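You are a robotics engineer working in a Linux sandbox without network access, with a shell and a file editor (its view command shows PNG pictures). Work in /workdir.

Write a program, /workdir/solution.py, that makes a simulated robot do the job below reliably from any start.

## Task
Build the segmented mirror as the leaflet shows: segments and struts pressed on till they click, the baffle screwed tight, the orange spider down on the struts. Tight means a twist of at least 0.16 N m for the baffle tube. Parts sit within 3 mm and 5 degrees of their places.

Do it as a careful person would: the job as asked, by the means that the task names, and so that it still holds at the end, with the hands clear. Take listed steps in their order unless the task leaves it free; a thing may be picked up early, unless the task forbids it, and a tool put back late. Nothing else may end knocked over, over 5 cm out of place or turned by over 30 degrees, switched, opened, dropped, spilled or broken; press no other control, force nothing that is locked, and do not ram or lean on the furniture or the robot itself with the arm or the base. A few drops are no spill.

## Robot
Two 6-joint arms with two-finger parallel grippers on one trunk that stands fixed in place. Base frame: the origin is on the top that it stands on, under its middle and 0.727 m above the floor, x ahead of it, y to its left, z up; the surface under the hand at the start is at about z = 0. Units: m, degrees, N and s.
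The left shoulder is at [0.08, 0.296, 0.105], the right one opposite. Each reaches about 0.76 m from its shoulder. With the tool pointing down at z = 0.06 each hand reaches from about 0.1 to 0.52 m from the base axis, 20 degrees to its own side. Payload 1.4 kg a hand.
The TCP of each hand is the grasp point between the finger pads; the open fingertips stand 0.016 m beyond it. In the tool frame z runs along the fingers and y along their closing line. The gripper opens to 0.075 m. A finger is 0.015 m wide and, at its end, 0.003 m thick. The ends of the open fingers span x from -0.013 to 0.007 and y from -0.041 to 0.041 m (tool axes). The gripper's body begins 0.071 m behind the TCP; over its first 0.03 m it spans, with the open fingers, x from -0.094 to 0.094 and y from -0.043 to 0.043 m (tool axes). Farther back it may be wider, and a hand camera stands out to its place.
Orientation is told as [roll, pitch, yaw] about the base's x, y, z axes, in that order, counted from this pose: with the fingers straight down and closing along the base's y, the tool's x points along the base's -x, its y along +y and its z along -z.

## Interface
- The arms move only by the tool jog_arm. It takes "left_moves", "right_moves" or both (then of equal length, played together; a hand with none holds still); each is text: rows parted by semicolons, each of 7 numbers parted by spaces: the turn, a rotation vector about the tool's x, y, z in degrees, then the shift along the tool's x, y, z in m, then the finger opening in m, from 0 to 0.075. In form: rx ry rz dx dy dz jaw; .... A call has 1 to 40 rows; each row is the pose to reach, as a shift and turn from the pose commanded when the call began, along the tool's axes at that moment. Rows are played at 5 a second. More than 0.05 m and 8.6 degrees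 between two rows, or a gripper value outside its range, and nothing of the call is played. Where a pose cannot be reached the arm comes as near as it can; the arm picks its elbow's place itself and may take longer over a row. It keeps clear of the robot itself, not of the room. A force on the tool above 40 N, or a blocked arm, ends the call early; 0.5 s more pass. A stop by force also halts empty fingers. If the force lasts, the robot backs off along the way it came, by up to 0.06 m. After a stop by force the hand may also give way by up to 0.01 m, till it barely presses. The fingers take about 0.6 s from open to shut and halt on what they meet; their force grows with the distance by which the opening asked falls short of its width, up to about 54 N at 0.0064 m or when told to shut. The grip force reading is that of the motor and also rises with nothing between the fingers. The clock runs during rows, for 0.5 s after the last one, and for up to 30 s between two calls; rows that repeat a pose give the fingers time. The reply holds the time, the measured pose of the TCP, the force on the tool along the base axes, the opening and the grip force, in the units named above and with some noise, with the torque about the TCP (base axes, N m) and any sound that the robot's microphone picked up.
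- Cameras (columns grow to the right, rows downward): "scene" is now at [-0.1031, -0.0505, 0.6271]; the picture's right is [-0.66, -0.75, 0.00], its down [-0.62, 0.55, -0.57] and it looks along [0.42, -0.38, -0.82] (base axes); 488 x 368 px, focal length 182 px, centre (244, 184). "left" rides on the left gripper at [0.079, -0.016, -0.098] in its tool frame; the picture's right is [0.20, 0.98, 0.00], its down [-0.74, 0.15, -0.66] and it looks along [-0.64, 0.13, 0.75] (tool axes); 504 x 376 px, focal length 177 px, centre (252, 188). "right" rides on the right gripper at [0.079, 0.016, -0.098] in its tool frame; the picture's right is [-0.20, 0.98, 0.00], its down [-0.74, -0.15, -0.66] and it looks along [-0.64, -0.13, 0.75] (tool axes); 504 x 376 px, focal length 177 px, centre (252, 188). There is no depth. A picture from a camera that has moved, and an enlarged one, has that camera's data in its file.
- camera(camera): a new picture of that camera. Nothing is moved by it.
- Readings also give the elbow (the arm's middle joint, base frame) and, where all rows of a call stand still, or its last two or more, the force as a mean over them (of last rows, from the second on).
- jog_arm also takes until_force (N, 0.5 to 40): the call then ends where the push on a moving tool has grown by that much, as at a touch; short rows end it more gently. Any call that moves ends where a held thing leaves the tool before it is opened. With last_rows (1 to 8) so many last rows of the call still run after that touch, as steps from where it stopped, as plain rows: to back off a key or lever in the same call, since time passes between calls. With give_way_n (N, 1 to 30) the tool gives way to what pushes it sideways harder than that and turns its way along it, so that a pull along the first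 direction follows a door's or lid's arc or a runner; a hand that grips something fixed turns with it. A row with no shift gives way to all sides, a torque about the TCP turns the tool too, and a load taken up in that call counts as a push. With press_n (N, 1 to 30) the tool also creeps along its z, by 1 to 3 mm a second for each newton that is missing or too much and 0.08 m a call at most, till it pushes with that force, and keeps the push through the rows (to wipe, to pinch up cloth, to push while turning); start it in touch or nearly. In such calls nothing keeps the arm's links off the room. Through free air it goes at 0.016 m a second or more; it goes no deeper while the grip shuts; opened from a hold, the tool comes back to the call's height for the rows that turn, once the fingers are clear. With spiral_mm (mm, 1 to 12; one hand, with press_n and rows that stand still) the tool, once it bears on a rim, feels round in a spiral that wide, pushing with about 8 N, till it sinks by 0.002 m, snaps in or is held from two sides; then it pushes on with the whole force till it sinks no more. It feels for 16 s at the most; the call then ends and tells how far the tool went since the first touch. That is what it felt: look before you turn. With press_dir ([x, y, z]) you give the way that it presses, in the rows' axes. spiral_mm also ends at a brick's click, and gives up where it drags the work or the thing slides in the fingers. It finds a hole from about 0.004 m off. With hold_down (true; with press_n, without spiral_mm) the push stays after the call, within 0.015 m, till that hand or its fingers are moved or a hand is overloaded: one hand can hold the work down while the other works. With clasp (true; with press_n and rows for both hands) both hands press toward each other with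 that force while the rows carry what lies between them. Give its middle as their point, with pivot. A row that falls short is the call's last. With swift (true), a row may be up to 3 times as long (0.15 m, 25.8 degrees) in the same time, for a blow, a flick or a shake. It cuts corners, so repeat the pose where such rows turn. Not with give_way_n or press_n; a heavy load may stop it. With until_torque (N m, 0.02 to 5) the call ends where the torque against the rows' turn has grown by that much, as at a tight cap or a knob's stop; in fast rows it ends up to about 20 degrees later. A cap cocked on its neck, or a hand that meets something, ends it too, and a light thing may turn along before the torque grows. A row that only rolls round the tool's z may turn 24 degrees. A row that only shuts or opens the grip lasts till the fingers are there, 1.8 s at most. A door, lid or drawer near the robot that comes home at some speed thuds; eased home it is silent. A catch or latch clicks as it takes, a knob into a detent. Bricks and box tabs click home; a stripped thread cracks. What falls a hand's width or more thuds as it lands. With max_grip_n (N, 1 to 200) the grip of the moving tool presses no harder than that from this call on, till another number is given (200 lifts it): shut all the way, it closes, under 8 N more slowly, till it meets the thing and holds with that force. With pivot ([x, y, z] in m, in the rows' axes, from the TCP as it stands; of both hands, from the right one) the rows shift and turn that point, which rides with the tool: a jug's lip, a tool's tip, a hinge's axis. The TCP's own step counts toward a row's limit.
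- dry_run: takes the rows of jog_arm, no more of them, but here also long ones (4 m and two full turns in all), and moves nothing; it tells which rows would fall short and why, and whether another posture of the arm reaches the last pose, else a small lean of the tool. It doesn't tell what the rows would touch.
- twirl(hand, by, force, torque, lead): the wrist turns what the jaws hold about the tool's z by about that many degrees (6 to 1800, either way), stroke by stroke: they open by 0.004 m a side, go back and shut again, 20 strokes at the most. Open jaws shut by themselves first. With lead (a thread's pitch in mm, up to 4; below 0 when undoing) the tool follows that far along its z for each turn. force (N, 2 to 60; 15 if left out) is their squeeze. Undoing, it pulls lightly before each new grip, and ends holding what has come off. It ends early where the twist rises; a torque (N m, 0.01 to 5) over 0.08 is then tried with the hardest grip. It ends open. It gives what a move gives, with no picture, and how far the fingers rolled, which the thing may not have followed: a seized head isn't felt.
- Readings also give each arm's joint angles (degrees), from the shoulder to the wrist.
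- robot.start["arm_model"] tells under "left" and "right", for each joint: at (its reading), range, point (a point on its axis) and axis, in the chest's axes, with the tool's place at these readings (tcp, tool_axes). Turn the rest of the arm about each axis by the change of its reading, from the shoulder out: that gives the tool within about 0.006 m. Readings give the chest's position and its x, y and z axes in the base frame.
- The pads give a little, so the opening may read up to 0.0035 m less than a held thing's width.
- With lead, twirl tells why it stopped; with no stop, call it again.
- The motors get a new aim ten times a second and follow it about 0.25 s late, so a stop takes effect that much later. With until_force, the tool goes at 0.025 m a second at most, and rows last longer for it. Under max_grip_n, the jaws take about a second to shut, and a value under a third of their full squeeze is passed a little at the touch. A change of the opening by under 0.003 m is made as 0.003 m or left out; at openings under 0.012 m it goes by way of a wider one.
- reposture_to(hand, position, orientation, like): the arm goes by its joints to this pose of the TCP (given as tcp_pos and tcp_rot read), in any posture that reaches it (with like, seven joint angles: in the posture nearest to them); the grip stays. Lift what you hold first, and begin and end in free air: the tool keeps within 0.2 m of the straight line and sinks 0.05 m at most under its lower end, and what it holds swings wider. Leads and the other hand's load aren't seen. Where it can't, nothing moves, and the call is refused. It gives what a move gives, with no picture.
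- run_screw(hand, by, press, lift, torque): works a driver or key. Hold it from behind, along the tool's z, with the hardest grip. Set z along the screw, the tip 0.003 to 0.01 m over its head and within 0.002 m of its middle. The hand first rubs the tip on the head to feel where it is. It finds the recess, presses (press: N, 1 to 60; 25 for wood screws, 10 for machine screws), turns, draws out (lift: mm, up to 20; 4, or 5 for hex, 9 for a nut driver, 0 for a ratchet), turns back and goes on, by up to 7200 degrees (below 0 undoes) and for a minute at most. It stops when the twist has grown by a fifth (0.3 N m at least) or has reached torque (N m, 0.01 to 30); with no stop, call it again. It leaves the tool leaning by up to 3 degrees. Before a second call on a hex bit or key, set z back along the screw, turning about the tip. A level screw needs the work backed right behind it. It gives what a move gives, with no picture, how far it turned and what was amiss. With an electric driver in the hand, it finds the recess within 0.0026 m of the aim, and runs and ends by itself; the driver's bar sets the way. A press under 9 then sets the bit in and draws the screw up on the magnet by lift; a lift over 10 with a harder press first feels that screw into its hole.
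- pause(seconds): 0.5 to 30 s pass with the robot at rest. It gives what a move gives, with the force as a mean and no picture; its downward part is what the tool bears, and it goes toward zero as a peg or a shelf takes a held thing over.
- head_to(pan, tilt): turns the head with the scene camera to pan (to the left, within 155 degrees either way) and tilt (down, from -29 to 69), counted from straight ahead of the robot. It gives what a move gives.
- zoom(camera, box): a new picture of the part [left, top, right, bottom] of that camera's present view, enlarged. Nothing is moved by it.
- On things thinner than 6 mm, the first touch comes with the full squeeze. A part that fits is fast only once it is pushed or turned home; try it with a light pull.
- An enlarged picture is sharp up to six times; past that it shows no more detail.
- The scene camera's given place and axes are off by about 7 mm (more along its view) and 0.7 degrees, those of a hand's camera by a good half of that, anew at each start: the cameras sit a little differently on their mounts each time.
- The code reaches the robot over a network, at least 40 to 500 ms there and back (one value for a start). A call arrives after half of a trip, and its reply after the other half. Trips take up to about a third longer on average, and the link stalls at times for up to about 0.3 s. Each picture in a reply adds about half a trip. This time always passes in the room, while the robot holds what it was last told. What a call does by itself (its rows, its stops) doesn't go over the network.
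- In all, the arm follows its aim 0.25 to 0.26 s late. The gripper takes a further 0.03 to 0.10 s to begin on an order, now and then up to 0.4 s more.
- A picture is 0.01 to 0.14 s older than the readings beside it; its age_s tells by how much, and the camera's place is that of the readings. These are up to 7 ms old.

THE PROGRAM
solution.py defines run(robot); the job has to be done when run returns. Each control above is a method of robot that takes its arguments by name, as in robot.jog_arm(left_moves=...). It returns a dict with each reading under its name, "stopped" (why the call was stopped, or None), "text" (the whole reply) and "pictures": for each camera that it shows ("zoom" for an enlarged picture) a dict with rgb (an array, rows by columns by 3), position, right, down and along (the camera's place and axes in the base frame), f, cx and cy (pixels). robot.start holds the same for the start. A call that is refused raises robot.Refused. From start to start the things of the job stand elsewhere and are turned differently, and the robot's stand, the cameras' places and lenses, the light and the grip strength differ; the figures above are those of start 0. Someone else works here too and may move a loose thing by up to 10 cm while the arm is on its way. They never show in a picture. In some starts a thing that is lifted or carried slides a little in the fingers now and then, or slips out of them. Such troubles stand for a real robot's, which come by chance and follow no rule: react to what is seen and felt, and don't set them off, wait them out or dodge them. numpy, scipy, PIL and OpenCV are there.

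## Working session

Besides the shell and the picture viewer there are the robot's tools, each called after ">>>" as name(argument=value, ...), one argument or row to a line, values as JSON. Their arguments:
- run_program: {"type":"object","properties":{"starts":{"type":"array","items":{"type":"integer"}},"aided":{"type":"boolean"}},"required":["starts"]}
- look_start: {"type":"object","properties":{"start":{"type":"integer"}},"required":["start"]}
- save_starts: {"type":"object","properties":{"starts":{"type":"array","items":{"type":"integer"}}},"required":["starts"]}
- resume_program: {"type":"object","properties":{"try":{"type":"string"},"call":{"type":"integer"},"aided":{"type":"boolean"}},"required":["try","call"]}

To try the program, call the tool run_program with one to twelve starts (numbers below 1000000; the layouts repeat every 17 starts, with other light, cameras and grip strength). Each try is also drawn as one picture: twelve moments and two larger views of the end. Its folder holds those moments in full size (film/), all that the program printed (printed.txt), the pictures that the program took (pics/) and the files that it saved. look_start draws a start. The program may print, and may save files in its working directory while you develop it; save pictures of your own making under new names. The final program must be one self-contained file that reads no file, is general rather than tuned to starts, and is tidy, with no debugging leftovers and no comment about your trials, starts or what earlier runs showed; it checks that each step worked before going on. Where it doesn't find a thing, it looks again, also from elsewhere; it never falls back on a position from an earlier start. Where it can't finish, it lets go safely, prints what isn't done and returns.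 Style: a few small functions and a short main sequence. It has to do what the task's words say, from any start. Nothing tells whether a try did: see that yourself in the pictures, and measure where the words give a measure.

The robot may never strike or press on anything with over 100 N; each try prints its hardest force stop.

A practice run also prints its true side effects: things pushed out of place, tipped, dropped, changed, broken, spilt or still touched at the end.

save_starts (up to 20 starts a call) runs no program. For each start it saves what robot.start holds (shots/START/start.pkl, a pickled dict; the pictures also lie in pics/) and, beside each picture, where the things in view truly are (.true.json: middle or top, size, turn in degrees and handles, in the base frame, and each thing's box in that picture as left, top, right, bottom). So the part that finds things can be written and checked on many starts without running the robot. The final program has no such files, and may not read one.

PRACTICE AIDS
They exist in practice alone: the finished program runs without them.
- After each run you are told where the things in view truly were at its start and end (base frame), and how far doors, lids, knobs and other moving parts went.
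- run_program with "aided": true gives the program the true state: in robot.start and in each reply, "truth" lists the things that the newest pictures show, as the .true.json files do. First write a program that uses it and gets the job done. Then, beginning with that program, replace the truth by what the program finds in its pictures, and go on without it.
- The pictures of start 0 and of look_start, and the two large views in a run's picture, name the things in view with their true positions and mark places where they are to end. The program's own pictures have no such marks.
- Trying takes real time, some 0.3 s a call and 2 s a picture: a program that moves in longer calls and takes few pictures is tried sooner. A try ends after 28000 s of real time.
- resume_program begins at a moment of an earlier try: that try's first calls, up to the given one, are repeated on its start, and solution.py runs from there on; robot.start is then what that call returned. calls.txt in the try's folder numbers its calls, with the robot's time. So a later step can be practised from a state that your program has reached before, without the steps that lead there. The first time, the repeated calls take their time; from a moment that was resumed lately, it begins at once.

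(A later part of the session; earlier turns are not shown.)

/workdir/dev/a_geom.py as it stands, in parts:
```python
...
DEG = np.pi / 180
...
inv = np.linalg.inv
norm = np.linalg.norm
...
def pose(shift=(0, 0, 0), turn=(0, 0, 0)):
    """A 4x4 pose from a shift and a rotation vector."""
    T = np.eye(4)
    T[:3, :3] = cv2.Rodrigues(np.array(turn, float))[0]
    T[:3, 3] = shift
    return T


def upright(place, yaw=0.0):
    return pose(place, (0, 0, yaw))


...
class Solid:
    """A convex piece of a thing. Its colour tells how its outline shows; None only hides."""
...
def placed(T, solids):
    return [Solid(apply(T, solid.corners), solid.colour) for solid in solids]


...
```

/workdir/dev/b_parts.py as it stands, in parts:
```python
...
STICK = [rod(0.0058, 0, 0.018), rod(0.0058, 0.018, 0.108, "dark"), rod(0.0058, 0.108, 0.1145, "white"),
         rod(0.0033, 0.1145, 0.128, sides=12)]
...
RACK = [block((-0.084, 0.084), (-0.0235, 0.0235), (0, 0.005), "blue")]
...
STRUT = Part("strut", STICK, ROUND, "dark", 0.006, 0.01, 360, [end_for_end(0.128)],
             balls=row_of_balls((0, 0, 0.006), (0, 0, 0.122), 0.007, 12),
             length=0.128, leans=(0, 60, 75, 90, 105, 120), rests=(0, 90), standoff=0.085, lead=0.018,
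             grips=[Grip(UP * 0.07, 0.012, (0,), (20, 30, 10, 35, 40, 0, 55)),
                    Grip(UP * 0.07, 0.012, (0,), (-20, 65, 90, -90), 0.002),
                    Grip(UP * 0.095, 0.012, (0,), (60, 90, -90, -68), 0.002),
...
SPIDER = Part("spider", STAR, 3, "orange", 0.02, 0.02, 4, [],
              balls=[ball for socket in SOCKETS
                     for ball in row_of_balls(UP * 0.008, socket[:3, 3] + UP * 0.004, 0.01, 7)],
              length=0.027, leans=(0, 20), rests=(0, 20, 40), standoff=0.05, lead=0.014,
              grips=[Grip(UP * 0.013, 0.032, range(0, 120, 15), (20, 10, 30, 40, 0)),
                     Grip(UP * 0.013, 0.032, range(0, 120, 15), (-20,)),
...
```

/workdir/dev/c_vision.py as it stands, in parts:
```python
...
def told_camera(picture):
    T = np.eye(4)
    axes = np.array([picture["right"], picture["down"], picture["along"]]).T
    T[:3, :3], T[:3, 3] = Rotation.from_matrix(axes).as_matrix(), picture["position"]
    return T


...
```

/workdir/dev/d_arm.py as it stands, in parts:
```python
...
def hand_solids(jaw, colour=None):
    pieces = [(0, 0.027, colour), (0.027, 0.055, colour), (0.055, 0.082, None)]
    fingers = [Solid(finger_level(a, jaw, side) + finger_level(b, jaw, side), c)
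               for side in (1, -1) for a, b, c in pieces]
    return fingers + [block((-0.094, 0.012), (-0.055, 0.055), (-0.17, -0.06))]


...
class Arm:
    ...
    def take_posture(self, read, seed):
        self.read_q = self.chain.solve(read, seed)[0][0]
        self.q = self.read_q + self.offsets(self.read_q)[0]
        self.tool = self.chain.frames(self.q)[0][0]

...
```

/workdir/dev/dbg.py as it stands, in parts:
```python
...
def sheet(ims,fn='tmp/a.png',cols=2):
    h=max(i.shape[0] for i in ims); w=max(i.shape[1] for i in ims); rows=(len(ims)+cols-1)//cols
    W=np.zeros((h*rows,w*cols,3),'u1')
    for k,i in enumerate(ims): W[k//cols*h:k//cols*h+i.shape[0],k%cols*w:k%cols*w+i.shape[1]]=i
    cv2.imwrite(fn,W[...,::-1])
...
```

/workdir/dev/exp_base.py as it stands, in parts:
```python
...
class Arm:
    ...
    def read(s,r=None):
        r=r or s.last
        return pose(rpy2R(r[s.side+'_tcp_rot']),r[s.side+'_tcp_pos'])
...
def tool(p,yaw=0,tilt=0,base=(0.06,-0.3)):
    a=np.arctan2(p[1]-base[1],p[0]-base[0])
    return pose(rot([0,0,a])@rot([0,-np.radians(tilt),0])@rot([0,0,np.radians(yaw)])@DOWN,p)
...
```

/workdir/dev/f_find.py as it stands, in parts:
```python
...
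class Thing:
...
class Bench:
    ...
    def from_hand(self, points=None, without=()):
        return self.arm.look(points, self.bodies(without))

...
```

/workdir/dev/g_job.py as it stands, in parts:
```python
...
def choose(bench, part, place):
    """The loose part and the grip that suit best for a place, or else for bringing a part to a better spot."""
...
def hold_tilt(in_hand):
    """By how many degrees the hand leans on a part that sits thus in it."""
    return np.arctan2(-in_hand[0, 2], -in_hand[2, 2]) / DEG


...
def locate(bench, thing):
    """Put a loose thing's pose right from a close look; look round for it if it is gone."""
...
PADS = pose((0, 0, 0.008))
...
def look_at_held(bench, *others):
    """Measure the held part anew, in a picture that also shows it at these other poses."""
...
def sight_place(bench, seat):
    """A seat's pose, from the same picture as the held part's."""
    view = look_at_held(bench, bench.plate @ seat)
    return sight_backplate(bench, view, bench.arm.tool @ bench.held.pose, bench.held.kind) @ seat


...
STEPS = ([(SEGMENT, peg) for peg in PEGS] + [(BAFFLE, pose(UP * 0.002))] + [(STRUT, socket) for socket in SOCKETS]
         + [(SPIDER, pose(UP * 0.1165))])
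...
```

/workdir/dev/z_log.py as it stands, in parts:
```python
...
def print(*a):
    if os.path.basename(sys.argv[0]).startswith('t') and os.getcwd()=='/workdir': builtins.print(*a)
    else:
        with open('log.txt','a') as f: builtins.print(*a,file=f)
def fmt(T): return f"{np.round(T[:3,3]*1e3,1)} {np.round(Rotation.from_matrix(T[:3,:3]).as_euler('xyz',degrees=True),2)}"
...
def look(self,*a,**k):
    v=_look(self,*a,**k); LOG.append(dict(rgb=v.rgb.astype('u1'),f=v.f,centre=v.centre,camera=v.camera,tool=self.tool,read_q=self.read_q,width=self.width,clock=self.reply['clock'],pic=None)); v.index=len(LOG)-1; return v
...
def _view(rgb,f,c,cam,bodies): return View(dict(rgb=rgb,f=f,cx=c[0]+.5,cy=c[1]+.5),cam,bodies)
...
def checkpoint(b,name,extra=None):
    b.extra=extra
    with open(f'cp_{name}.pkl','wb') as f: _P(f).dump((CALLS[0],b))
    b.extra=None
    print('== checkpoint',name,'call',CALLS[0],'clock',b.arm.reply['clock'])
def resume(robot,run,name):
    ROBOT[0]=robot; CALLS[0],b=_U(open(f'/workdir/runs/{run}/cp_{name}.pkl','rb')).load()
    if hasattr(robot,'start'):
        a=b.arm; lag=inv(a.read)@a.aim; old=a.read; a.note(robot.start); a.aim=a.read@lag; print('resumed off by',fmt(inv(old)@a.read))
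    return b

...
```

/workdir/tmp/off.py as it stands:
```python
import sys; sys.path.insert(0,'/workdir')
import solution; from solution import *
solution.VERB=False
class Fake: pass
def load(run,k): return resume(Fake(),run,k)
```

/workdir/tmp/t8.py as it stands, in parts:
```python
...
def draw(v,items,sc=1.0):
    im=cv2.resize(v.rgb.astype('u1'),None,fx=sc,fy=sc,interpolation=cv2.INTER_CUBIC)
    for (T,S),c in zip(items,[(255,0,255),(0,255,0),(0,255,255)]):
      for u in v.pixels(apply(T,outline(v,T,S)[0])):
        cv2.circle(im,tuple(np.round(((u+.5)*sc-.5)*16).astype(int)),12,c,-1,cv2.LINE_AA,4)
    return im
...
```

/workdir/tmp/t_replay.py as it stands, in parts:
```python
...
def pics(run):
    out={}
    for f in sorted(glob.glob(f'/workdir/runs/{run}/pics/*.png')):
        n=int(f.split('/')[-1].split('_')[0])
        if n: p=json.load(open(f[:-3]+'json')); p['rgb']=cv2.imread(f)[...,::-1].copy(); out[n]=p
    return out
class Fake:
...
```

```bash
cd /workdir && cat > tmp/t_502.py <<'EOF'
import sys; sys.path.insert(0,'/workdir/tmp')
from t_replay import *
sys.path.insert(0,'/workdir/dev'); import dbg
b=resume(Fake(),'055_start502',0); P=pics('055_start502'); arm=b.arm
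Q=[]; solution.photograph=lambda *a,**k:P[Q.pop(0)]
def go(n): arm.take_posture(told_camera(P[n])@inv(arm.told_mount),arm.read_q); Q.append(n)
b.loose=[t for t in b.loose if t.kind in (STRUT,SPIDER)]
for part,seat in STEPS[:7]: b.built+=placed(seat,part.solids)
for k,ns in ((7,(400,403,409,411,419,429)),(8,(450,456,463,465,473,483)),(9,(503,506,513,515,518,524))):
    part,seat=STEPS[k]; print('== step',k)
    thing,b.grip,hold=choose(b,part,b.plate@seat); arm.width=0.026; arm.jaw=0.026
    for n in ns[:2]: go(n); print('tool in thing',fmt(inv(thing.pose@hold)@arm.tool)); locate(b,thing); print('   thing',fmt(thing.pose))
    b.loose.remove(thing); b.held=Thing(part,inv(hold)); arm.width=0.011
    go(ns[2]); look_at_held(b); print('in hand',fmt(b.held.pose),hold_tilt(b.held.pose))
    for n in ns[3:]:
        go(n); pl=sight_place(b,seat); print(n,'in hand',fmt(b.held.pose),'foot vs place',fmt(upright(-pl[:3,3])@arm.tool@b.held.pose), np.round(arm.q/DEG))
        v=b.from_hand.__self__.arm.look.__self__ and None
    b.built+=placed(seat,part.solids)
    b.held_last=b.held
import os; os.chdir('runs/055_start502'); checkpoint(b,'x')
EOF
python3 tmp/t_502.py 2>&1 | tail -70
```

```text
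== step 7
  choose strut [240.9 121.1   4.8] [ 0.45  0.97 45.2 ] tilt 20 score 1.6
tool in thing [  0.3   0.3 -85.7] [0.2  0.51 0.55]
    locate [-0.9  1.   2.6] [-0.37 -0.31 -0.15] 0.87 424 0.73
   thing [239.6 121.2   7.4] [ 0.07  0.66 45.05]
tool in thing [ -0.6  -0.1 -42.2] [0.14 0.21 0.09]
    locate [ 0.2 -0.1 -0. ] [ 0.11 -0.07 -0.03] 0.88 442 0.76
   thing [239.8 121.3   7.4] [ 0.18  0.59 45.02]
    held 1 [ 0.5 -0.5  0.3] [-0.32  0.03  0.15] 0.74 70 [51, 51, 46, 40] 
in hand [24.6  0.  82. ] [-159.97    0.32   90.15] 20.031465133347364
    held 0 [ 0.  -0.3 -0.1] [-0.16  0.03  0.1 ] 0.72 62 [45, 45, 40, 35] 
      plate [ 0.4 -0.7 -0.6] [ 0.64 -0.49  0.49] 0.96 202
411 in hand [24.6  0.  81.9] [-159.94    0.49   90.25] foot vs place [ 0.6 -1.1 43.3] [ 0.29 -0.03 74.44] [20. 23. 69. 68. 91.  4.]
    held 0 [-0.   0.1 -0. ] [ 0.17  0.01 -0.04] 0.69 61 [42, 42, 38, 34] 
      plate [ 0.9 -1.2 -1. ] [ 0.73 -0.55  0.41] 0.96 220
419 in hand [24.7 -0.2 81.8] [-159.92    0.31   90.21] foot vs place [ 0.2  0.9 30. ] [-0.52 -0.09 75.43] [20. 21. 75. 64. 92.  5.]
    held 0 [-0.2 -0.1  0.2] [-0.1   0.02  0.07] 0.72 63 [45, 45, 41, 34] 
      plate [ 1.1 -1.1 -0.8] [ 0.84 -0.67  0.45] 0.96 212
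429 in hand [24.5 -0.1 82. ] [-159.9     0.41   90.28] foot vs place [ 0.4 -0.1 21.1] [-0.51 -0.55 75.21] [20. 21. 77. 62. 92.  5.]
== step 8
  choose strut [204.5  85.9   7.9] [ 0.18  0.59 45.02] tilt 20 score 1.6
tool in thing [ -1.3   0.6 -84.5] [ 0.27  0.59 -0.11]
    locate [-0.4  0.3  0.6] [-0.12  0.16 -0.04] 0.87 345 0.74
   thing [204.   85.9   8.4] [ 0.06  0.75 44.98]
tool in thing [  0.2   0.1 -43.1] [ 0.11 -0.17  0.16]
    locate [ 0.5 -0.2 -0.2] [0.09 0.   0.19] 0.85 345 0.73
   thing [204.5  86.1   8.2] [ 0.15  0.76 45.18]
    held 1 [ 0.3 -0.4  0.3] [-0.02  0.02  0.06] 0.72 70 [50, 50, 44, 40] 
in hand [24.4 -0.4 82. ] [-160.61    5.1    75.93] 20.022266769112473
    held 1 [ 0.1 -0.1 -0.1] [-0.08  0.02  0.05] 0.77 68 [53, 53, 47, 42] 
      plate [ 0.6 -0.2 -0.2] [-0.03  0.24  0.1 ] 0.78 303
465 in hand [24.5 -0.3 81.9] [-160.62    5.19   75.98] foot vs place [ 0.1  1.4 43.4] [  0.46  -0.4  104.92] [-2.  8. 88. 64. 89. -2.]
    held 0 [-0.  0.  0.] [0.02 0.01 0.01] 0.75 68 [51, 49, 44, 36] 
      plate [ 0.6  0.1 -0.1] [-0.    0.16  0.14] 0.77 294
473 in hand [24.5 -0.3 81.9] [-160.6     5.17   75.99] foot vs place [ 0.2 -0.1 29.6] [  0.49  -0.18 105.25] [-2.  8. 92. 61. 89. -2.]
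    held 1 [ 0.1  0.  -0.1] [ 0.06  0.01 -0.01] 0.75 69 [52, 52, 47, 38] 
      plate [ 0.8 -0.6 -0.3] [-0.05  0.13 -0.03] 0.8 293
483 in hand [24.6 -0.3 81.8] [-160.58    5.11   75.98] foot vs place [ 0.6 -0.  22.7] [  0.43  -0.06 105.36] [-2.  8. 93. 59. 89. -1.]
== step 9
  choose strut [169.2  50.6   8.8] [ 0.15  0.76 45.18] tilt 20 score 1.59
tool in thing [  0.9   0.  -85.4] [0.27 0.44 0.47]
    locate [-0.3  3.1  4.2] [-0.74  0.34 -0.19] 0.82 226 0.74
   thing [166.9  52.7  13. ] [-0.59  1.1  44.99]
tool in thing [ -0.6  -0.1 -42.9] [0.07 0.02 0.13]
    locate [-0.8 -2.3 -3.5] [ 0.7   0.06 -0.05] 0.78 226 0.74
   thing [167.9  50.4   9.5] [ 0.1   1.15 44.94]
    held 1 [ 0.7 -0.4  0.5] [-0.42  0.04  0.21] 0.70 68 [46, 47, 42, 35] 
in hand [24.8  0.2 82.2] [-160.7     5.49   76.07] 20.037169641858355
    held 1 [-0.6 -0.4  0.6] [-0.35  0.04  0.19] 0.62 55 [33, 34, 31, 26] 
      plate [-0.7  0.6  0. ] [-0.15 -0.05  0.08] 0.88 399
515 in hand [24.3  0.3 82.8] [-160.74    5.84   76.25] foot vs place [ 0.6  0.4 41.9] [ 0.27 -0.38 90.04] [ 22. -12. 108.  65.  92.   7.]
    held 0 [ 0.  -0.4  0.2] [-0.41  0.05  0.18] 0.59 53 [31, 31, 28, 25] 
      plate [-0.4 -0.  -0.2] [-0.31 -0.09  0.01] 0.88 394
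518 in hand [24.4  0.5 82.9] [-160.79    6.25   76.43] foot vs place [ 0.6  1.1 30.3] [ 0.02 -0.33 90.29] [ 22. -13. 111.  62.  92.   7.]
    held 3 [ 2.6  1.3 16.1] [-0.43 -8.19  0.14] 0.70 56 [26, 25, 23, 27] SLID
      plate [-0.1 -0.6  0.2] [-0.27 -0.   -0.05] 0.88 398
524 in hand [ 16.1   2.4 101.7] [-168.88    4.69   75.77] foot vs place [15.3 -1.9  7.5] [-7.94  1.98 90.18] [ 21. -13. 113.  60.  91.   7.]
```

```bash
cd /workdir && cat > tmp/t_slid.py <<'EOF'
import glob,re,collections
cnt=collections.Counter()
for f in sorted(glob.glob('/workdir/runs/0[3-5]*/log.txt')):
    part=None; lines=open(f).read().split('\n')
    for i,l in enumerate(lines):
        m=re.match(r'\s+choose (\w+)',l)
        if m: part=m.group(1)
        m=re.match(r'\s+held (\d) ',l)
        if m:
            cnt[part,m.group(1)]+=1
            if ('SLID' in l or m.group(1)=='3'): print(f.split('/')[-2],part,l.strip()[:130])
print(sorted(cnt.items(),key=str))
EOF
python3 tmp/t_slid.py | grep -v " mirror " | cut -c1-170; python3 tmp/t_slid.py | grep  " mirror " | wc -l; cat tmp/t_held.py
```

```text
043_start29 strut held 1 [-1.8 -1.6 -2.8] [ 0.62 -0.01  0.42] 0.59 17 [0, 10, 2, 2] SLID
043_start29 strut held 2 [2.2 3.1 0.7] [ 0.18  0.   -0.69] 0.84 65 [13, 43, 47, 36] SLID
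043_start29 strut held 2 [ 2.8 -0.1  3. ] [ 0.01 -0.01  0.06] 0.86 68 [46, 44, 51, 41] SLID
043_start29 strut held 3 [-2.8  4.2 -2.2] [-0.14 -2.27 -1.15] 0.89 86 [0, 19, 18, 55] SLID
043_start29 strut held 3 [0.8 0.1 0.2] [ 0.53 -7.32 -0.64] 0.89 79 [51, 53, 47, 56] SLID
043_start29 strut held 2 [ 1.2 -0.6 -3.5] [ 0.06 -0.   -0.25] 0.26 20 [5, 5, 5, 3] SLID
043_start29 strut held 2 [ 1.2 -0.6 -3.5] [ 0.06 -0.   -0.25] 0.26 20 [5, 5, 5, 1] SLID
045_start107 spider held 1 [-0.9  0.1 -3. ] [ 0.02 -0.24 -0.36] 0.93 209 [192, 193, 174, 142] SLID
045_start108 strut held 1 [-1.2  0.2  3.2] [ 0.94 -0.06 -0.38] 0.83 60 [37, 47, 41, 36] SLID
045_start110 baffle held 3 [1.7 0.1 4.2] [-0.79  2.23  0.04] 0.82 84 [15, 44, 44, 53] SLID
046_start116 spider held 3 [-1.8  0.4  2. ] [ 0.88 -7.47  0.08] 0.86 200 [63, 79, 68, 124] SLID
047_start119 baffle held 0 [-2.2 -0.2 -2.3] [-0.05 -0.01  0.19] 0.87 93 [76, 75, 70, 62] SLID
049_start135 spider held 3 [-1.7  1.6 -2.3] [ 1.12 -1.08 -1.31] 0.79 133 [52, 82, 82, 84] SLID
052_start190 spider held 3 [ 3.2  1.3 -5.1] [ 0.04 -0.78  0.04] 0.78 200 [81, 87, 78, 87] SLID
053_start141 strut held 0 [-2.  -0.7  2.4] [-0.45 -0.05  0.24] 0.66 61 [36, 36, 33, 27] SLID
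053_start147 strut held 1 [-0.9 -0.7  3.1] [-0.52 -0.05  0.23] 0.93 80 [61, 70, 62, 50] SLID
053_start148 spider held 1 [-2.6  1.1 -1.3] [ 0.9  -0.31 -0.64] 0.72 205 [128, 144, 130, 100] SLID
[(('baffle', '0'), 64), (('baffle', '1'), 75), (('baffle', '3'), 1), (('mirror', '0'), 440), (('mirror', '1'), 517), (('mirror', '2'), 3), (('mirror', '3'), 30), (('spide
40
from off import *
import builtins, time, multiprocessing as mp
S=solution; S.print=lambda *a:None; S.fit=S._fit; fit=S._fit
D=pickle.load(open('tmp/held.pkl','rb'))
_init=View.__init__
def cue(mode):
    def init(self,*a,**k):
        _init(self,*a,**k)
        pass
        if mode=='tanh7': self.cues['gold']=0.7*np.tanh(self.cues['gold']/0.7)
        if mode=='clip': self.cues['gold']=np.minimum(self.cues['gold'],0.45)
    View.__init__=init
def new_fit(view,tool,held):
    pads, solids = tool @ PADS, placed(inv(PADS) @ held.pose, held.kind.solids)
    pitched = [pads @ pose(turn=(0, pitch * DEG, 0)) for pitch in range(-30, 31, 5)]
    rough = slide([view], pitched, solids, grid(0.024, 0.002, pads[:3, [0, 2]].T), 0.0015)
    fits=[fit([view], pads, solids, (0.002, 0.0005, 0.002, 0.01, 0.002, 0.01),r) for r in (0.001,0.0025,0.005)]
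    slid = fit([view], rough.pose, solids, (0.003, 0.0005, 0.003, 0.01, 0.1, 0.01))
    still=max(fits,key=strength)
    best = slid if strength(slid) > 1.3 * strength(still) else still
    held.pose = inv(tool) @ best.pose @ inv(PADS) @ held.pose
SOL={}
def one(a):
    n,mode,fn,sig=a; d=D[n]; cue(mode); part=STEPS[d['k']][0]; rng=np.random.default_rng(n)
    key=(d['run'],d['k'])
    if key not in SOL: SOL.clear(); SOL[key]=[(T,[Solid(c,k) for c,k in L]) for T,L in d['bodies']]
    V=S._view(cv2.imdecode(d['rgb'],1),d['f'],d['centre'],d['camera'],[(d['tool'],hand_solids(d['width']))]+SOL[key])
    P=pose(rng.normal(size=3)*(sig,sig/4,sig))
    if mode=='sunk': P=pose(d['tool'][2,:3]*rng.uniform(0.003,0.012))@P
    if mode=='swung': P=pose(d['tool'][2,:3]*rng.uniform(0,0.006))@PADS@pose(turn=(0,rng.choice([-1,1])*rng.uniform(6,22)*DEG,0))@inv(PADS)@P
    held=Thing(part,P@d['ref'])
    (fit_held if fn=='old' else new_fit)(V,d['tool'],held)
    e=(d['tool']@held.pose)[:3,3]-(d['tool']@d['ref'])[:3,3]
    return norm(e[:2])
if __name__=='__main__':
    for arg in sys.argv[1:]:
        mode,fn,sig,kinds=arg.split(','); idx=[n for n,d in enumerate(D) if STEPS[d['k']][0].name[:2] in kinds.split('+')]; t=time.time()
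        with mp.Pool(2) as p: E=np.array(p.map(one,[(n,mode,fn,float(sig)) for n in idx],chunksize=8))*1e3
        for name in kinds.split('+'):
            m=np.array([STEPS[D[n]['k']][0].name[:2]==name for n in idx]); e=E[m]
            builtins.print(arg,name,len(e),'median %.2f p90 %.2f >1: %d >2: %d'%(np.median(e),np.percentile(e,90),(e>1).sum(),(e>2).sum()),[(D[n]['run'][1:],D[n]['i'],round(x,1)) for n,x in zip(np.array(idx)[m],e) if x>2][:8],round(time.time()-t))
```

```bash
cd /workdir && python3 tmp/t_slid.py | grep  " mirror " | cut -c1-110 | awk '{$2="";$3=""; print}' | head -45; cat > tmp/t_502b.py <<'EOF'
import sys; sys.path.insert(0,'/workdir/tmp')
from t_replay import *
sys.path.insert(0,'/workdir/dev'); import dbg
b=resume(Fake(),'055_start502','x'); P=pics('055_start502'); arm=b.arm
b.built=b.built[:-4]
Q=[]; solution.photograph=lambda *a,**k:P[Q.pop(0)]
def go(n): arm.take_posture(told_camera(P[n])@inv(arm.told_mount),arm.read_q); Q.append(n)
def T(p,e): return pose(np.array(p)*1e-3,Rotation.from_euler('xyz',e,degrees=True).as_rotvec())
A=T([24.4,0.5,82.9],[-160.79,6.25,76.43]); B=b.held.pose
ims=[]
go(524); v=b.from_hand()
for H in (A,B):
    im=dbg.draw(v,[(arm.tool@H,STICK)],4); ims.append(im[150:1250,880:1350])
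    im=dbg.draw(v,[(arm.tool@H,STICK)],4,all=True); ims.append(im[150:1250,880:1350])
dbg.sheet(ims,'tmp/a.png',4)
EOF
python3 tmp/t_502b.py
```

```text
033_start33   3 [ 0.5 -0.2 -0.4] [ 0.5 1.45 -0.45] 0.84 114 [68, 70, 63, 76] SLID
034_start22   3 [-0.6 -4.1 2.2] [ 0.68 -3.39 -0.76] 0.87 125 [19, 85, 75, 87] SLID
034_start22   1 [1. 0.1 7.1] [-0.44 0.17 -0.17] 0.95 127 [3, 121, 105, 101] SLID
045_start108   3 [ 0.4 -0.1 3.3] [ 0.35 -3.48 0.14] 0.88 114 [68, 76, 63, 81] SLID
045_start108   3 [-0.1 -0.1 0.4] [ 0.44 -2.04 0.4 ] 0.77 101 [53, 54, 48, 62] SLID
045_start108   3 [ 0. -0.1 0.5] [-0.18 -0.97 0.27] 0.90 95 [68, 68, 61, 69] SLID
045_start108   3 [ 0.4 0.1 -0.5] [-0.22 -3.31 -0.15] 0.81 68 [33, 35, 31, 44] SLID
045_start110   3 [-0.5 -0.1 1.2] [ 0.15 -1.86 0.11] 0.89 122 [85, 83, 75, 86] SLID
045_start110   3 [1.1 0.2 0.1] [ 1.53 -1.91 0.14] 0.94 117 [81, 81, 75, 86] SLID
045_start110   3 [ 0.3 -0. -0.1] [-0.12 -3.79 -0.2 ] 0.84 79 [45, 47, 42, 53] SLID
045_start111   1 [ 5.5 -0. -4.3] [-0.4 0.01 0.07] 0.94 148 [15, 103, 91, 87] SLID
046_start114   3 [-0.2 -0.2 0. ] [-0.16 -3.91 0.27] 0.86 69 [33, 39, 31, 48] SLID
046_start118   3 [ 0.1 -0.1 -0. ] [-0.02 -2.81 -0.2 ] 0.82 84 [43, 49, 44, 55] SLID
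046_start118   3 [ 0.2 0.1 -0.1] [ 0.06 -0.66 -0. ] 0.82 94 [60, 60, 54, 62] SLID
047_start124   3 [1.7 0.1 5.7] [-0.39 -1.17 0.12] 0.94 82 [7, 57, 56, 61] SLID
049_start134   3 [-0.1 -0. 1. ] [ 0.24 -1.74 0.05] 0.87 109 [67, 67, 64, 75] SLID
049_start136   3 [-0. -0.1 0.4] [-0.22 -2.69 0.37] 0.87 75 [48, 50, 45, 52] SLID
049_start137   1 [0.5 0.4 3.8] [-0.26 -0.07 -0.18] 0.78 106 [35, 83, 69, 63] SLID
049_start137   1 [2.7 0.4 2.6] [0.27 0.3 0.03] 0.64 94 [3, 52, 48, 52] SLID
049_start137   3 [0.1 0.2 1.9] [ 0.49 -2.15 -0.34] 0.70 95 [15, 37, 34, 52] SLID
049_start137   3 [ 0.3 -0. -0.4] [-0.61 -0.77 0.56] 0.69 94 [46, 46, 46, 52] SLID
049_start138   3 [ 0.6 -0.2 4.4] [ 0.68 -3.49 0.16] 0.84 93 [53, 57, 40, 62] SLID
049_start138   3 [ 0.2 -0.3 4.1] [ 0.77 -3.14 0.26] 0.88 113 [63, 65, 61, 79] SLID
049_start138   1 [1.7 0.2 5.3] [-0.13 0.01 -0.3 ] 0.69 68 [2, 46, 44, 37] SLID
051_start137   3 [ 2.5 0.3 -1. ] [ 0.33 0.84 -0.2 ] 0.76 104 [52, 58, 57, 59] SLID
051_start137   1 [-3.2 0.3 0.5] [ 0.78 -0.25 -0.1 ] 0.70 90 [52, 59, 57, 50] SLID
052_start142   3 [-0.1 -0.1 0.5] [ 0.17 -1.1 0.2 ] 0.95 133 [87, 89, 80, 101] SLID
052_start142   3 [-0.1 -0.1 0.3] [-0.09 -2.63 0.16] 0.89 76 [47, 54, 48, 54] SLID
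052_start143   3 [-0. -0.1 0.4] [-0.12 -1.36 0.21] 0.93 104 [75, 77, 69, 77] SLID
052_start143   3 [-0.3 -0.1 0.7] [ 0.01 -1.25 -0.09] 0.85 95 [63, 63, 57, 64] SLID
052_start190   1 [1. 0.1 4.4] [ 0.02 -0.03 0.03] 0.83 104 [3, 86, 79, 84] SLID
052_start190   2 [ 1.1 -0.2 8.2] [0.81 0.11 0.45] 0.83 96 [5, 68, 71, 68] SLID
052_start190   1 [0.9 0.2 3.8] [-0.16 -0.04 0.55] 0.76 84 [3, 64, 58, 56] SLID
053_start141   1 [ 1.3 -0.1 4.5] [ 0.25 -0.05 0.24] 0.83 105 [3, 87, 82, 81] SLID
053_start144   3 [ 0.2 -0.1 4.9] [-0.09 -3.94 0.32] 0.88 86 [5, 52, 50, 60] SLID
053_start144   3 [ 0.1 0. -0. ] [ 0.09 -2.97 -0.02] 0.90 84 [44, 54, 49, 61] SLID
053_start146   3 [-0.2 -0.1 0.5] [-0.02 -1.79 0.2 ] 0.85 112 [68, 74, 67, 76] SLID
053_start146   3 [0. 0.1 0.4] [ 0.22 -1.65 0.32] 0.81 92 [57, 58, 51, 60] SLID
053_start148   3 [0. 0. 0.4] [ 0.37 -1.75 0.13] 0.78 100 [55, 60, 54, 62] SLID
053_start148   3 [-0.4 -0.2 0.2] [-0.31 -3.8 0.01] 0.88 66 [36, 36, 33, 46] SLID
```

View /workdir/tmp/a.png

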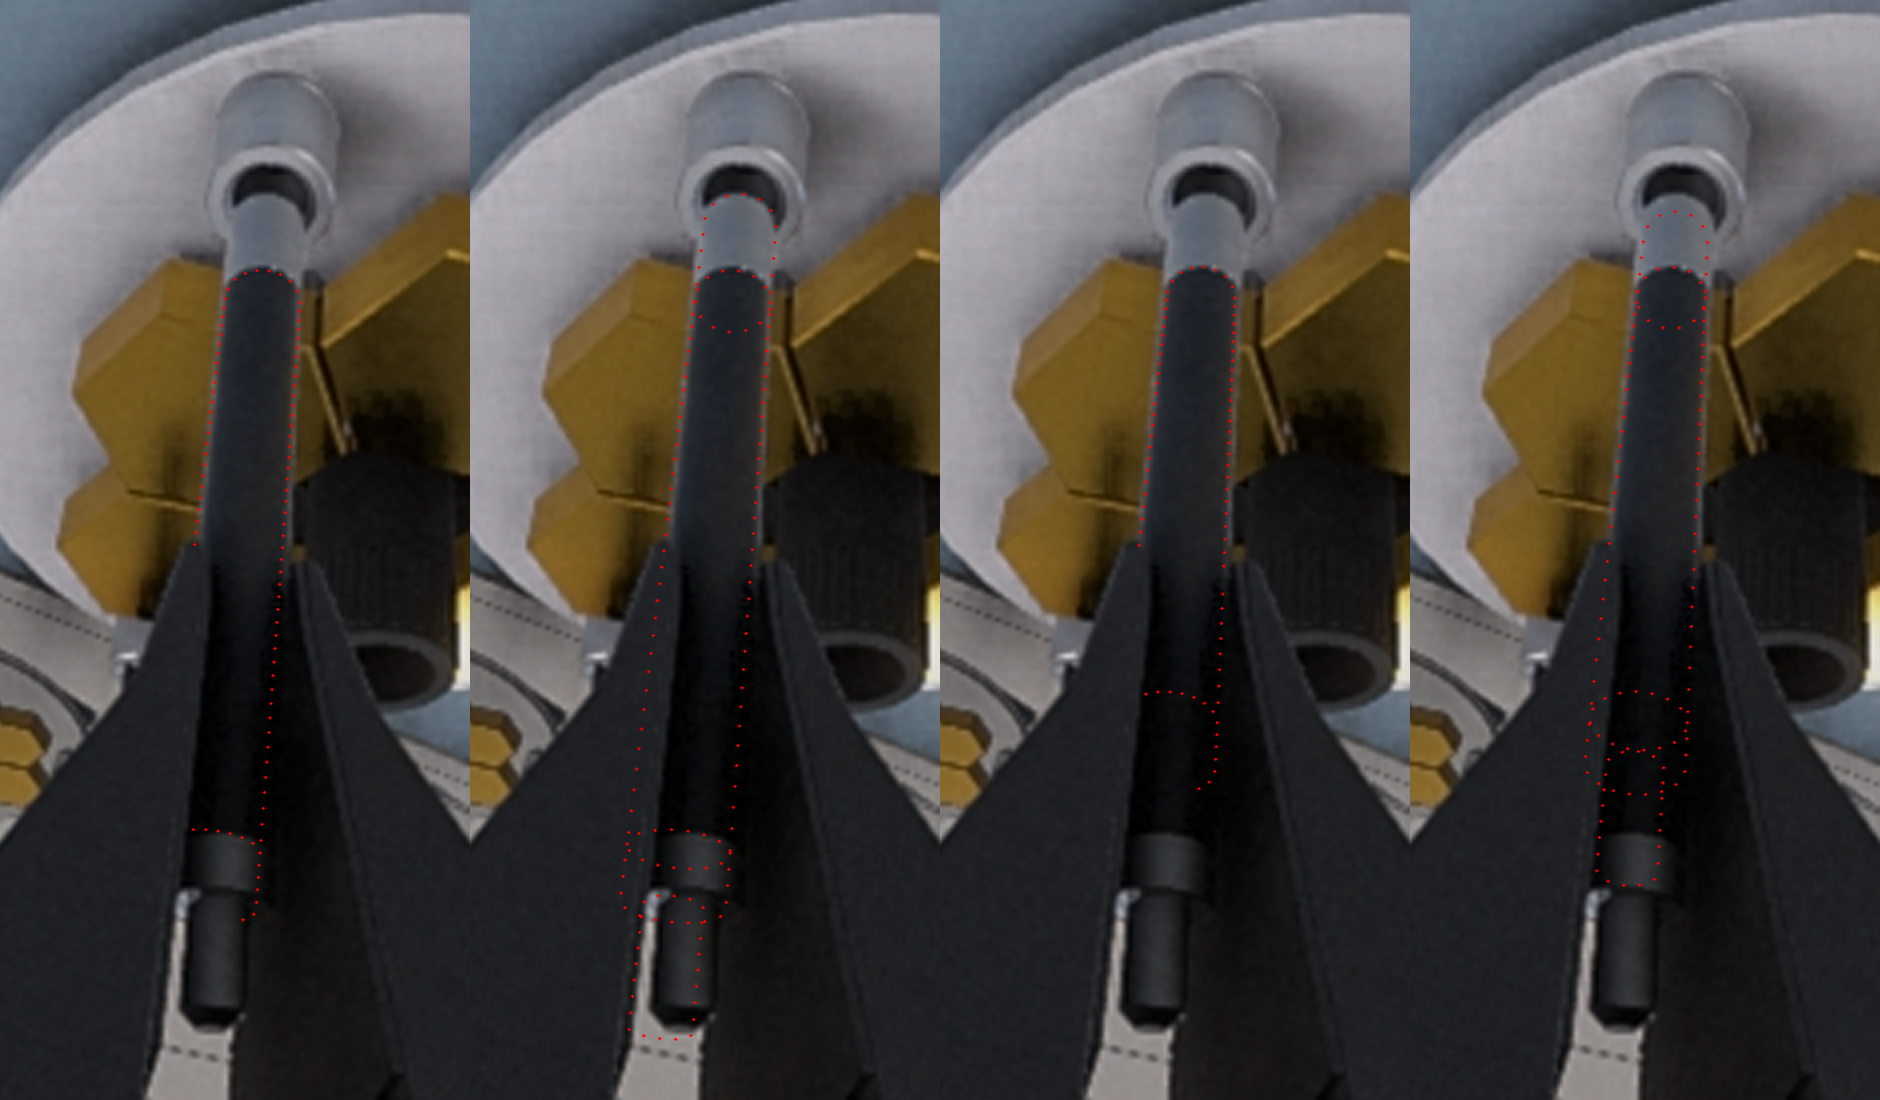

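```bash
cd /workdir && ls -la tmp/held.pkl && grep -l "held.pkl" tmp/*.py && python3 - <<'EOF'
import pickle,collections
D=pickle.load(open('/workdir/tmp/held.pkl','rb'))
print(len(D),D[0].keys(),collections.Counter(d['k'] for d in D),sorted(set(d['run'] for d in D)))
EOF
cat $(grep -l "held.pkl" tmp/*.py | grep -v t_held.py | head -1); ls runs | tail -45 | tr '\n' ' '
```

```text
-rw-r--r-- 1 agent agent 255665743 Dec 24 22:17 tmp/held.pkl
tmp/held_set.py
tmp/t_held.py
903 dict_keys(['run', 'i', 'k', 'first', 'ref', 'share', 'rgb', 'f', 'centre', 'camera', 'tool', 'width', 'bodies']) Counter({5: 124, 6: 93, 1: 84, 3: 84, 4: 83, 2: 80, 9: 76, 0: 72, 8: 72, 7: 68, 10: 67}) ['023_start0', '023_start10', '023_start11', '023_start12', '023_start13', '023_start9', '024_start14', '024_start4', '024_start5', '024_start6', '024_start7', '024_start8', '025_start1', '025_start15', '025_start16', '025_start2', '025_start3', '026_start12', '026_start14', '026_start4', '026_start6', '026_start7']
from leaf import *
import os
out=[]
for d in sorted(glob.glob('runs/02[3-6]_start*')):
    run=os.path.basename(d)
    try: L=pickle.load(open(f'{d}/log.pkl','rb'))
    except Exception as e: print(run,e); continue
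    cps=[]
    for k in range(12):
        try: b=load(run,k); cps.append((b.arm.reply['clock'],k,b))
        except Exception: pass
    per={}
    for f in L['fits']:
        if len(f['views'])==1 and tuple(f['spread']) in ((0.002, 0.001, 0.002, 0.02, 0.002, 0.02),(0.003, 0.001, 0.003, 0.02, 0.1, 0.02)): per.setdefault(f['views'][0],[]).append(f)
    groups=[]
    for i in sorted(per):
        if not groups or groups[-1][-1]!=i-1: groups.append([])
        groups[-1].append(i)
    for g in groups:
        _,k,b=[c for c in cps if c[0]<=L['views'][g[0]]['clock']][-1]
        if k>10: continue
        part=STEPS[k][0]; P=[]
        for i in g:
            v=L['views'][i]; f=max(per[i][:2],key=lambda f:f['share']*f['count']*(1.2 if f is per[i][0] else 1))
            A=np.vstack([s.corners for s in part.solids]); B=np.vstack([c for c,_ in f['solids']])
            if len(A)!=len(B): break
            R=Rotation.align_vectors(B-B.mean(0),A-A.mean(0))[0].as_matrix(); T=np.eye(4); T[:3,:3]=R; T[:3,3]=B.mean(0)-R@A.mean(0)
            P.append((f['share'],inv(v['tool'])@f['pose']@T))
        else:
            good=[T for s,T in P if s>0.75]
            if len(good)<1: continue
            med=np.median([T[:3,3] for T in good],0); ref=min(good,key=lambda T:norm(T[:3,3]-med))
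            if max(norm(T[:3,3]-med) for T in good)>0.002: print(run,g,'moved'); continue
            bodies=[(b.plate,b.built)]+([(b.rack,RACK)] if b.rack is not None else [])
            for i,(s,T) in zip(g,P):
                v=L['views'][i]; out.append(dict(run=run,i=i,k=k,first=i==g[0],ref=ref,share=s,rgb=cv2.imencode('.png',v['rgb'])[1],f=v['f'],centre=v['centre'],camera=v['camera'],tool=v['tool'],width=v['width'],bodies=[(T,[(s.corners,s.colour) for s in S]) for T,S in bodies]))
pickle.dump(out,open('tmp/held.pkl','wb')); print(len(out))
047_start119 047_start120 047_start121 047_start122 047_start123 047_start124 048_start122 048_start125 048_start126 048_start127 048_start128 048_start129 048_start130 048_start131 048_start132 048_start133 048_start139 048_start156 049_start134 049_start135 049_start136 049_start137 049_start138 049_start173 050_start173 051_start137 052_start140 052_start141 052_start142 052_start143 052_start154 052_start190 053_start141 053_start144 053_start145 053_start146 053_start147 053_start148 054_start141 055_start500 055_start501 055_start502 055_start503 055_start504 055_start505 
```

```bash
cd /workdir && cat > tmp/t_set2.py <<'EOF'
import sys; sys.path.insert(0,'/workdir/tmp')
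from t_replay import *
import os
out=[]
def load(run,k): return resume(Fake(),run,k)
for d in sorted(glob.glob('runs/04[5679]_start*')+glob.glob('runs/05[23]_start*')):
    run=os.path.basename(d)
    try: L=pickle.load(open(f'{d}/log.pkl','rb')); cps={k:load(run,k) for k in range(7,11)}
    except Exception as e: print(run,e); continue
    per={}
    for f in L['fits']:
        if len(f['views'])==1 and tuple(f['spread'])==(0.001,0.0005,0.001,0.01,0.002,0.01): per.setdefault(f['views'][0],[]).append(f)
    for k in (7,8,9):
        b=cps[k]; g=[i for i in sorted(per) if b.arm.reply['clock']<=L['views'][i]['clock']<cps[k+1].arm.reply['clock']]
        if len(g)!=4: print(run,k,g); continue
        P=[]
        for i in g:
            v=L['views'][i]; f=max(per[i][:2],key=lambda f:f['share']*f['count'])
            A=np.vstack([s.corners for s in STICK]); B=np.vstack([c for c,_ in f['solids']])
            R=Rotation.align_vectors(B-B.mean(0),A-A.mean(0))[0].as_matrix(); T=np.eye(4); T[:3,:3]=R; T[:3,3]=B.mean(0)-R@A.mean(0)
            P.append((f['share'],inv(v['tool'])@f['pose']@T))
        good=[T for s,T in P]; med=np.median([T[:3,3] for T in good],0); ref=min(good,key=lambda T:norm(T[:3,3]-med))
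        if max(norm(T[:3,3]-med) for T in good)>0.002: print(run,g,'moved',[fmt(T) for T in good]); continue
        bodies=[(b.plate,b.built),(b.rack,RACK)]
        for i,(s,T) in zip(g,P):
            v=L['views'][i]; out.append(dict(run=run,i=i,k=k,ref=ref,share=s,rgb=cv2.imencode('.png',v['rgb'])[1],f=v['f'],centre=v['centre'],camera=v['camera'],tool=v['tool'],width=v['width'],bodies=[(T,[(s.corners,s.colour) for s in S]) for T,S in bodies]))
b=load('055_start502','x'); P=pics('055_start502'); arm=b.arm; b.built=b.built[:-4]
Q=[]; solution.photograph=lambda *a,**k:P[Q.pop(0)]
A=pose(np.array([24.4,0.5,82.9])*1e-3,Rotation.from_euler('xyz',[-160.79,6.25,76.43],degrees=True).as_rotvec())
for n in (513,515,518,524):
    arm.take_posture(told_camera(P[n])@inv(arm.told_mount),arm.read_q); Q.append(n); v=b.from_hand()
    out.append(dict(run='055_start502',i=n,k=9,ref=A,share=0,rgb=cv2.imencode('.png',P[n]['rgb'])[1],f=v.f,centre=v.centre,camera=v.camera,tool=arm.tool,width=0.011,bodies=[(T,[(s.corners,s.colour) for s in S]) for T,S in [(b.plate,b.built),(b.rack,RACK)]]))
pickle.dump(out,open('tmp/held2.pkl','wb')); print(len(out))
EOF
python3 tmp/t_set2.py 2>&1 | cut -c1-300 | tail -20
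cat > tmp/t_held2.py <<'EOF'
from off import *
import builtins, time, multiprocessing as mp, importlib
S=solution; S.print=lambda *a:None; S.fit=S._fit; fit=S._fit
D=pickle.load(open('tmp/held2.pkl','rb'))
exec(open('tmp/variants.py').read())
SOL={}
def one(a):
    n,mode,fn=a; d=D[n]; part=STRUT; rng=np.random.default_rng(n); f=VAR[fn]()
    key=(d['run'],d['k'])
    if key not in SOL: SOL.clear(); SOL[key]=[(T,[Solid(c,k) for c,k in L]) for T,L in d['bodies']]
    V=S._view(cv2.imdecode(d['rgb'],1),d['f'],d['centre'],d['camera'],[(d['tool'],hand_solids(d['width']))]+SOL[key])
    P=pose(rng.normal(size=3)*(0.0005,0.0002,0.0005)); up=d['tool'][2,:3]
    if mode=='sunk': P=pose(up*rng.uniform(0.003,0.009))@P
    if mode=='swung': P=pose(up*rng.uniform(0,0.005))@PADS@pose(turn=(0,rng.choice([-1,1])*rng.uniform(3,9)*DEG,0))@inv(PADS)@P
    if mode=='big': P=pose(up*rng.uniform(-0.003,0.003))@PADS@pose(turn=(0,rng.choice([-1,1])*rng.uniform(10,30)*DEG,0))@inv(PADS)@P
    held=Thing(part,P@d['ref'])
    try: held.pose=f(V,d['tool'],held)
    except Trouble: return 0.099
    e=(d['tool']@held.pose)[:3,3]-(d['tool']@d['ref'])[:3,3]
    return norm(e[:2])
if __name__=='__main__':
    for arg in sys.argv[1:]:
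        mode,fn,step=arg.split(','); idx=sorted(set(list(range(0,len(D),int(step)))+list(range(len(D)-4,len(D))))); t=time.time()
        with mp.Pool(2) as p: e=np.array(p.map(one,[(n,mode,fn) for n in idx],chunksize=4))*1e3
        builtins.print(arg,len(e),'median %.2f p90 %.2f >1.5: %d >3: %d >6: %d'%(np.median(e),np.percentile(e,90),(e>1.5).sum(),(e>3).sum(),(e>6).sum()),[(n,round(x,1)) for n,x in zip(idx,e) if x>2.5][:8],'502:',np.round(e[-4:],1),round(time.time()-t))
EOF
cat > tmp/variants.py <<'EOF'
VAR={'old':lambda:S.fit_held}
EOF
python3 tmp/t_held2.py still,old,5 sunk,old,5 swung,old,5 big,old,5
```

```text
047_start122 [Errno 2] No such file or directory: '/workdir/runs/047_start122/cp_7.pkl'
049_start173 [Errno 2] No such file or directory: '/workdir/runs/049_start173/cp_7.pkl'
052_start141 [Errno 2] No such file or directory: '/workdir/runs/052_start141/cp_7.pkl'
053_start145 [71, 72, 73, 74] moved ['[25.9 -0.5 83. ] [-160.56    4.87   75.87]', '[25.4 -0.3 83.6] [-160.59    5.1    76.03]', '[25.2  0.1 83.9] [-160.65    5.52   76.24]', '[23.8  0.5 85. ] [-160.67    5.55   76.28]']
053_start147 [66, 67, 68, 69] moved ['[24.5 -0.1 79.8] [-174.89  -19.49  164.18]', '[23.5 -0.1 83. ] [-174.37  -19.3   164.24]', '[23.   0.  83.6] [-174.43  -19.3   164.24]', '[23.1 -0.  83.6] [-174.42  -19.31  164.26]']
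392
still,old,5 82 median 0.17 p90 0.63 >1.5: 2 >3: 2 >6: 2 [(389, 13.2), (391, 14.8)] 502: [ 0.7 13.2  0.3 14.8] 10
sunk,old,5 82 median 0.18 p90 0.69 >1.5: 3 >3: 3 >6: 3 [(389, 13.9), (390, 14.7), (391, 11.7)] 502: [ 1.  13.9 14.7 11.7] 10
swung,old,5 82 median 4.88 p90 10.60 >1.5: 50 >3: 49 >6: 29 [(0, 12.6), (5, 5.1), (10, 4.2), (15, 6.6), (20, 4.5), (25, 5.8), (30, 10.9), (35, 5.5)] 502: [11.4 13.8  0.4 13.3] 11
big,old,5 82 median 0.34 p90 13.13 >1.5: 14 >3: 13 >6: 12 [(60, 13.1), (80, 18.5), (160, 22.2), (195, 5.5), (260, 13.9), (280, 24.0), (320, 18.2), (355, 2.8)] 502: [ 9.5  7.5 13.1 13.6] 11
```

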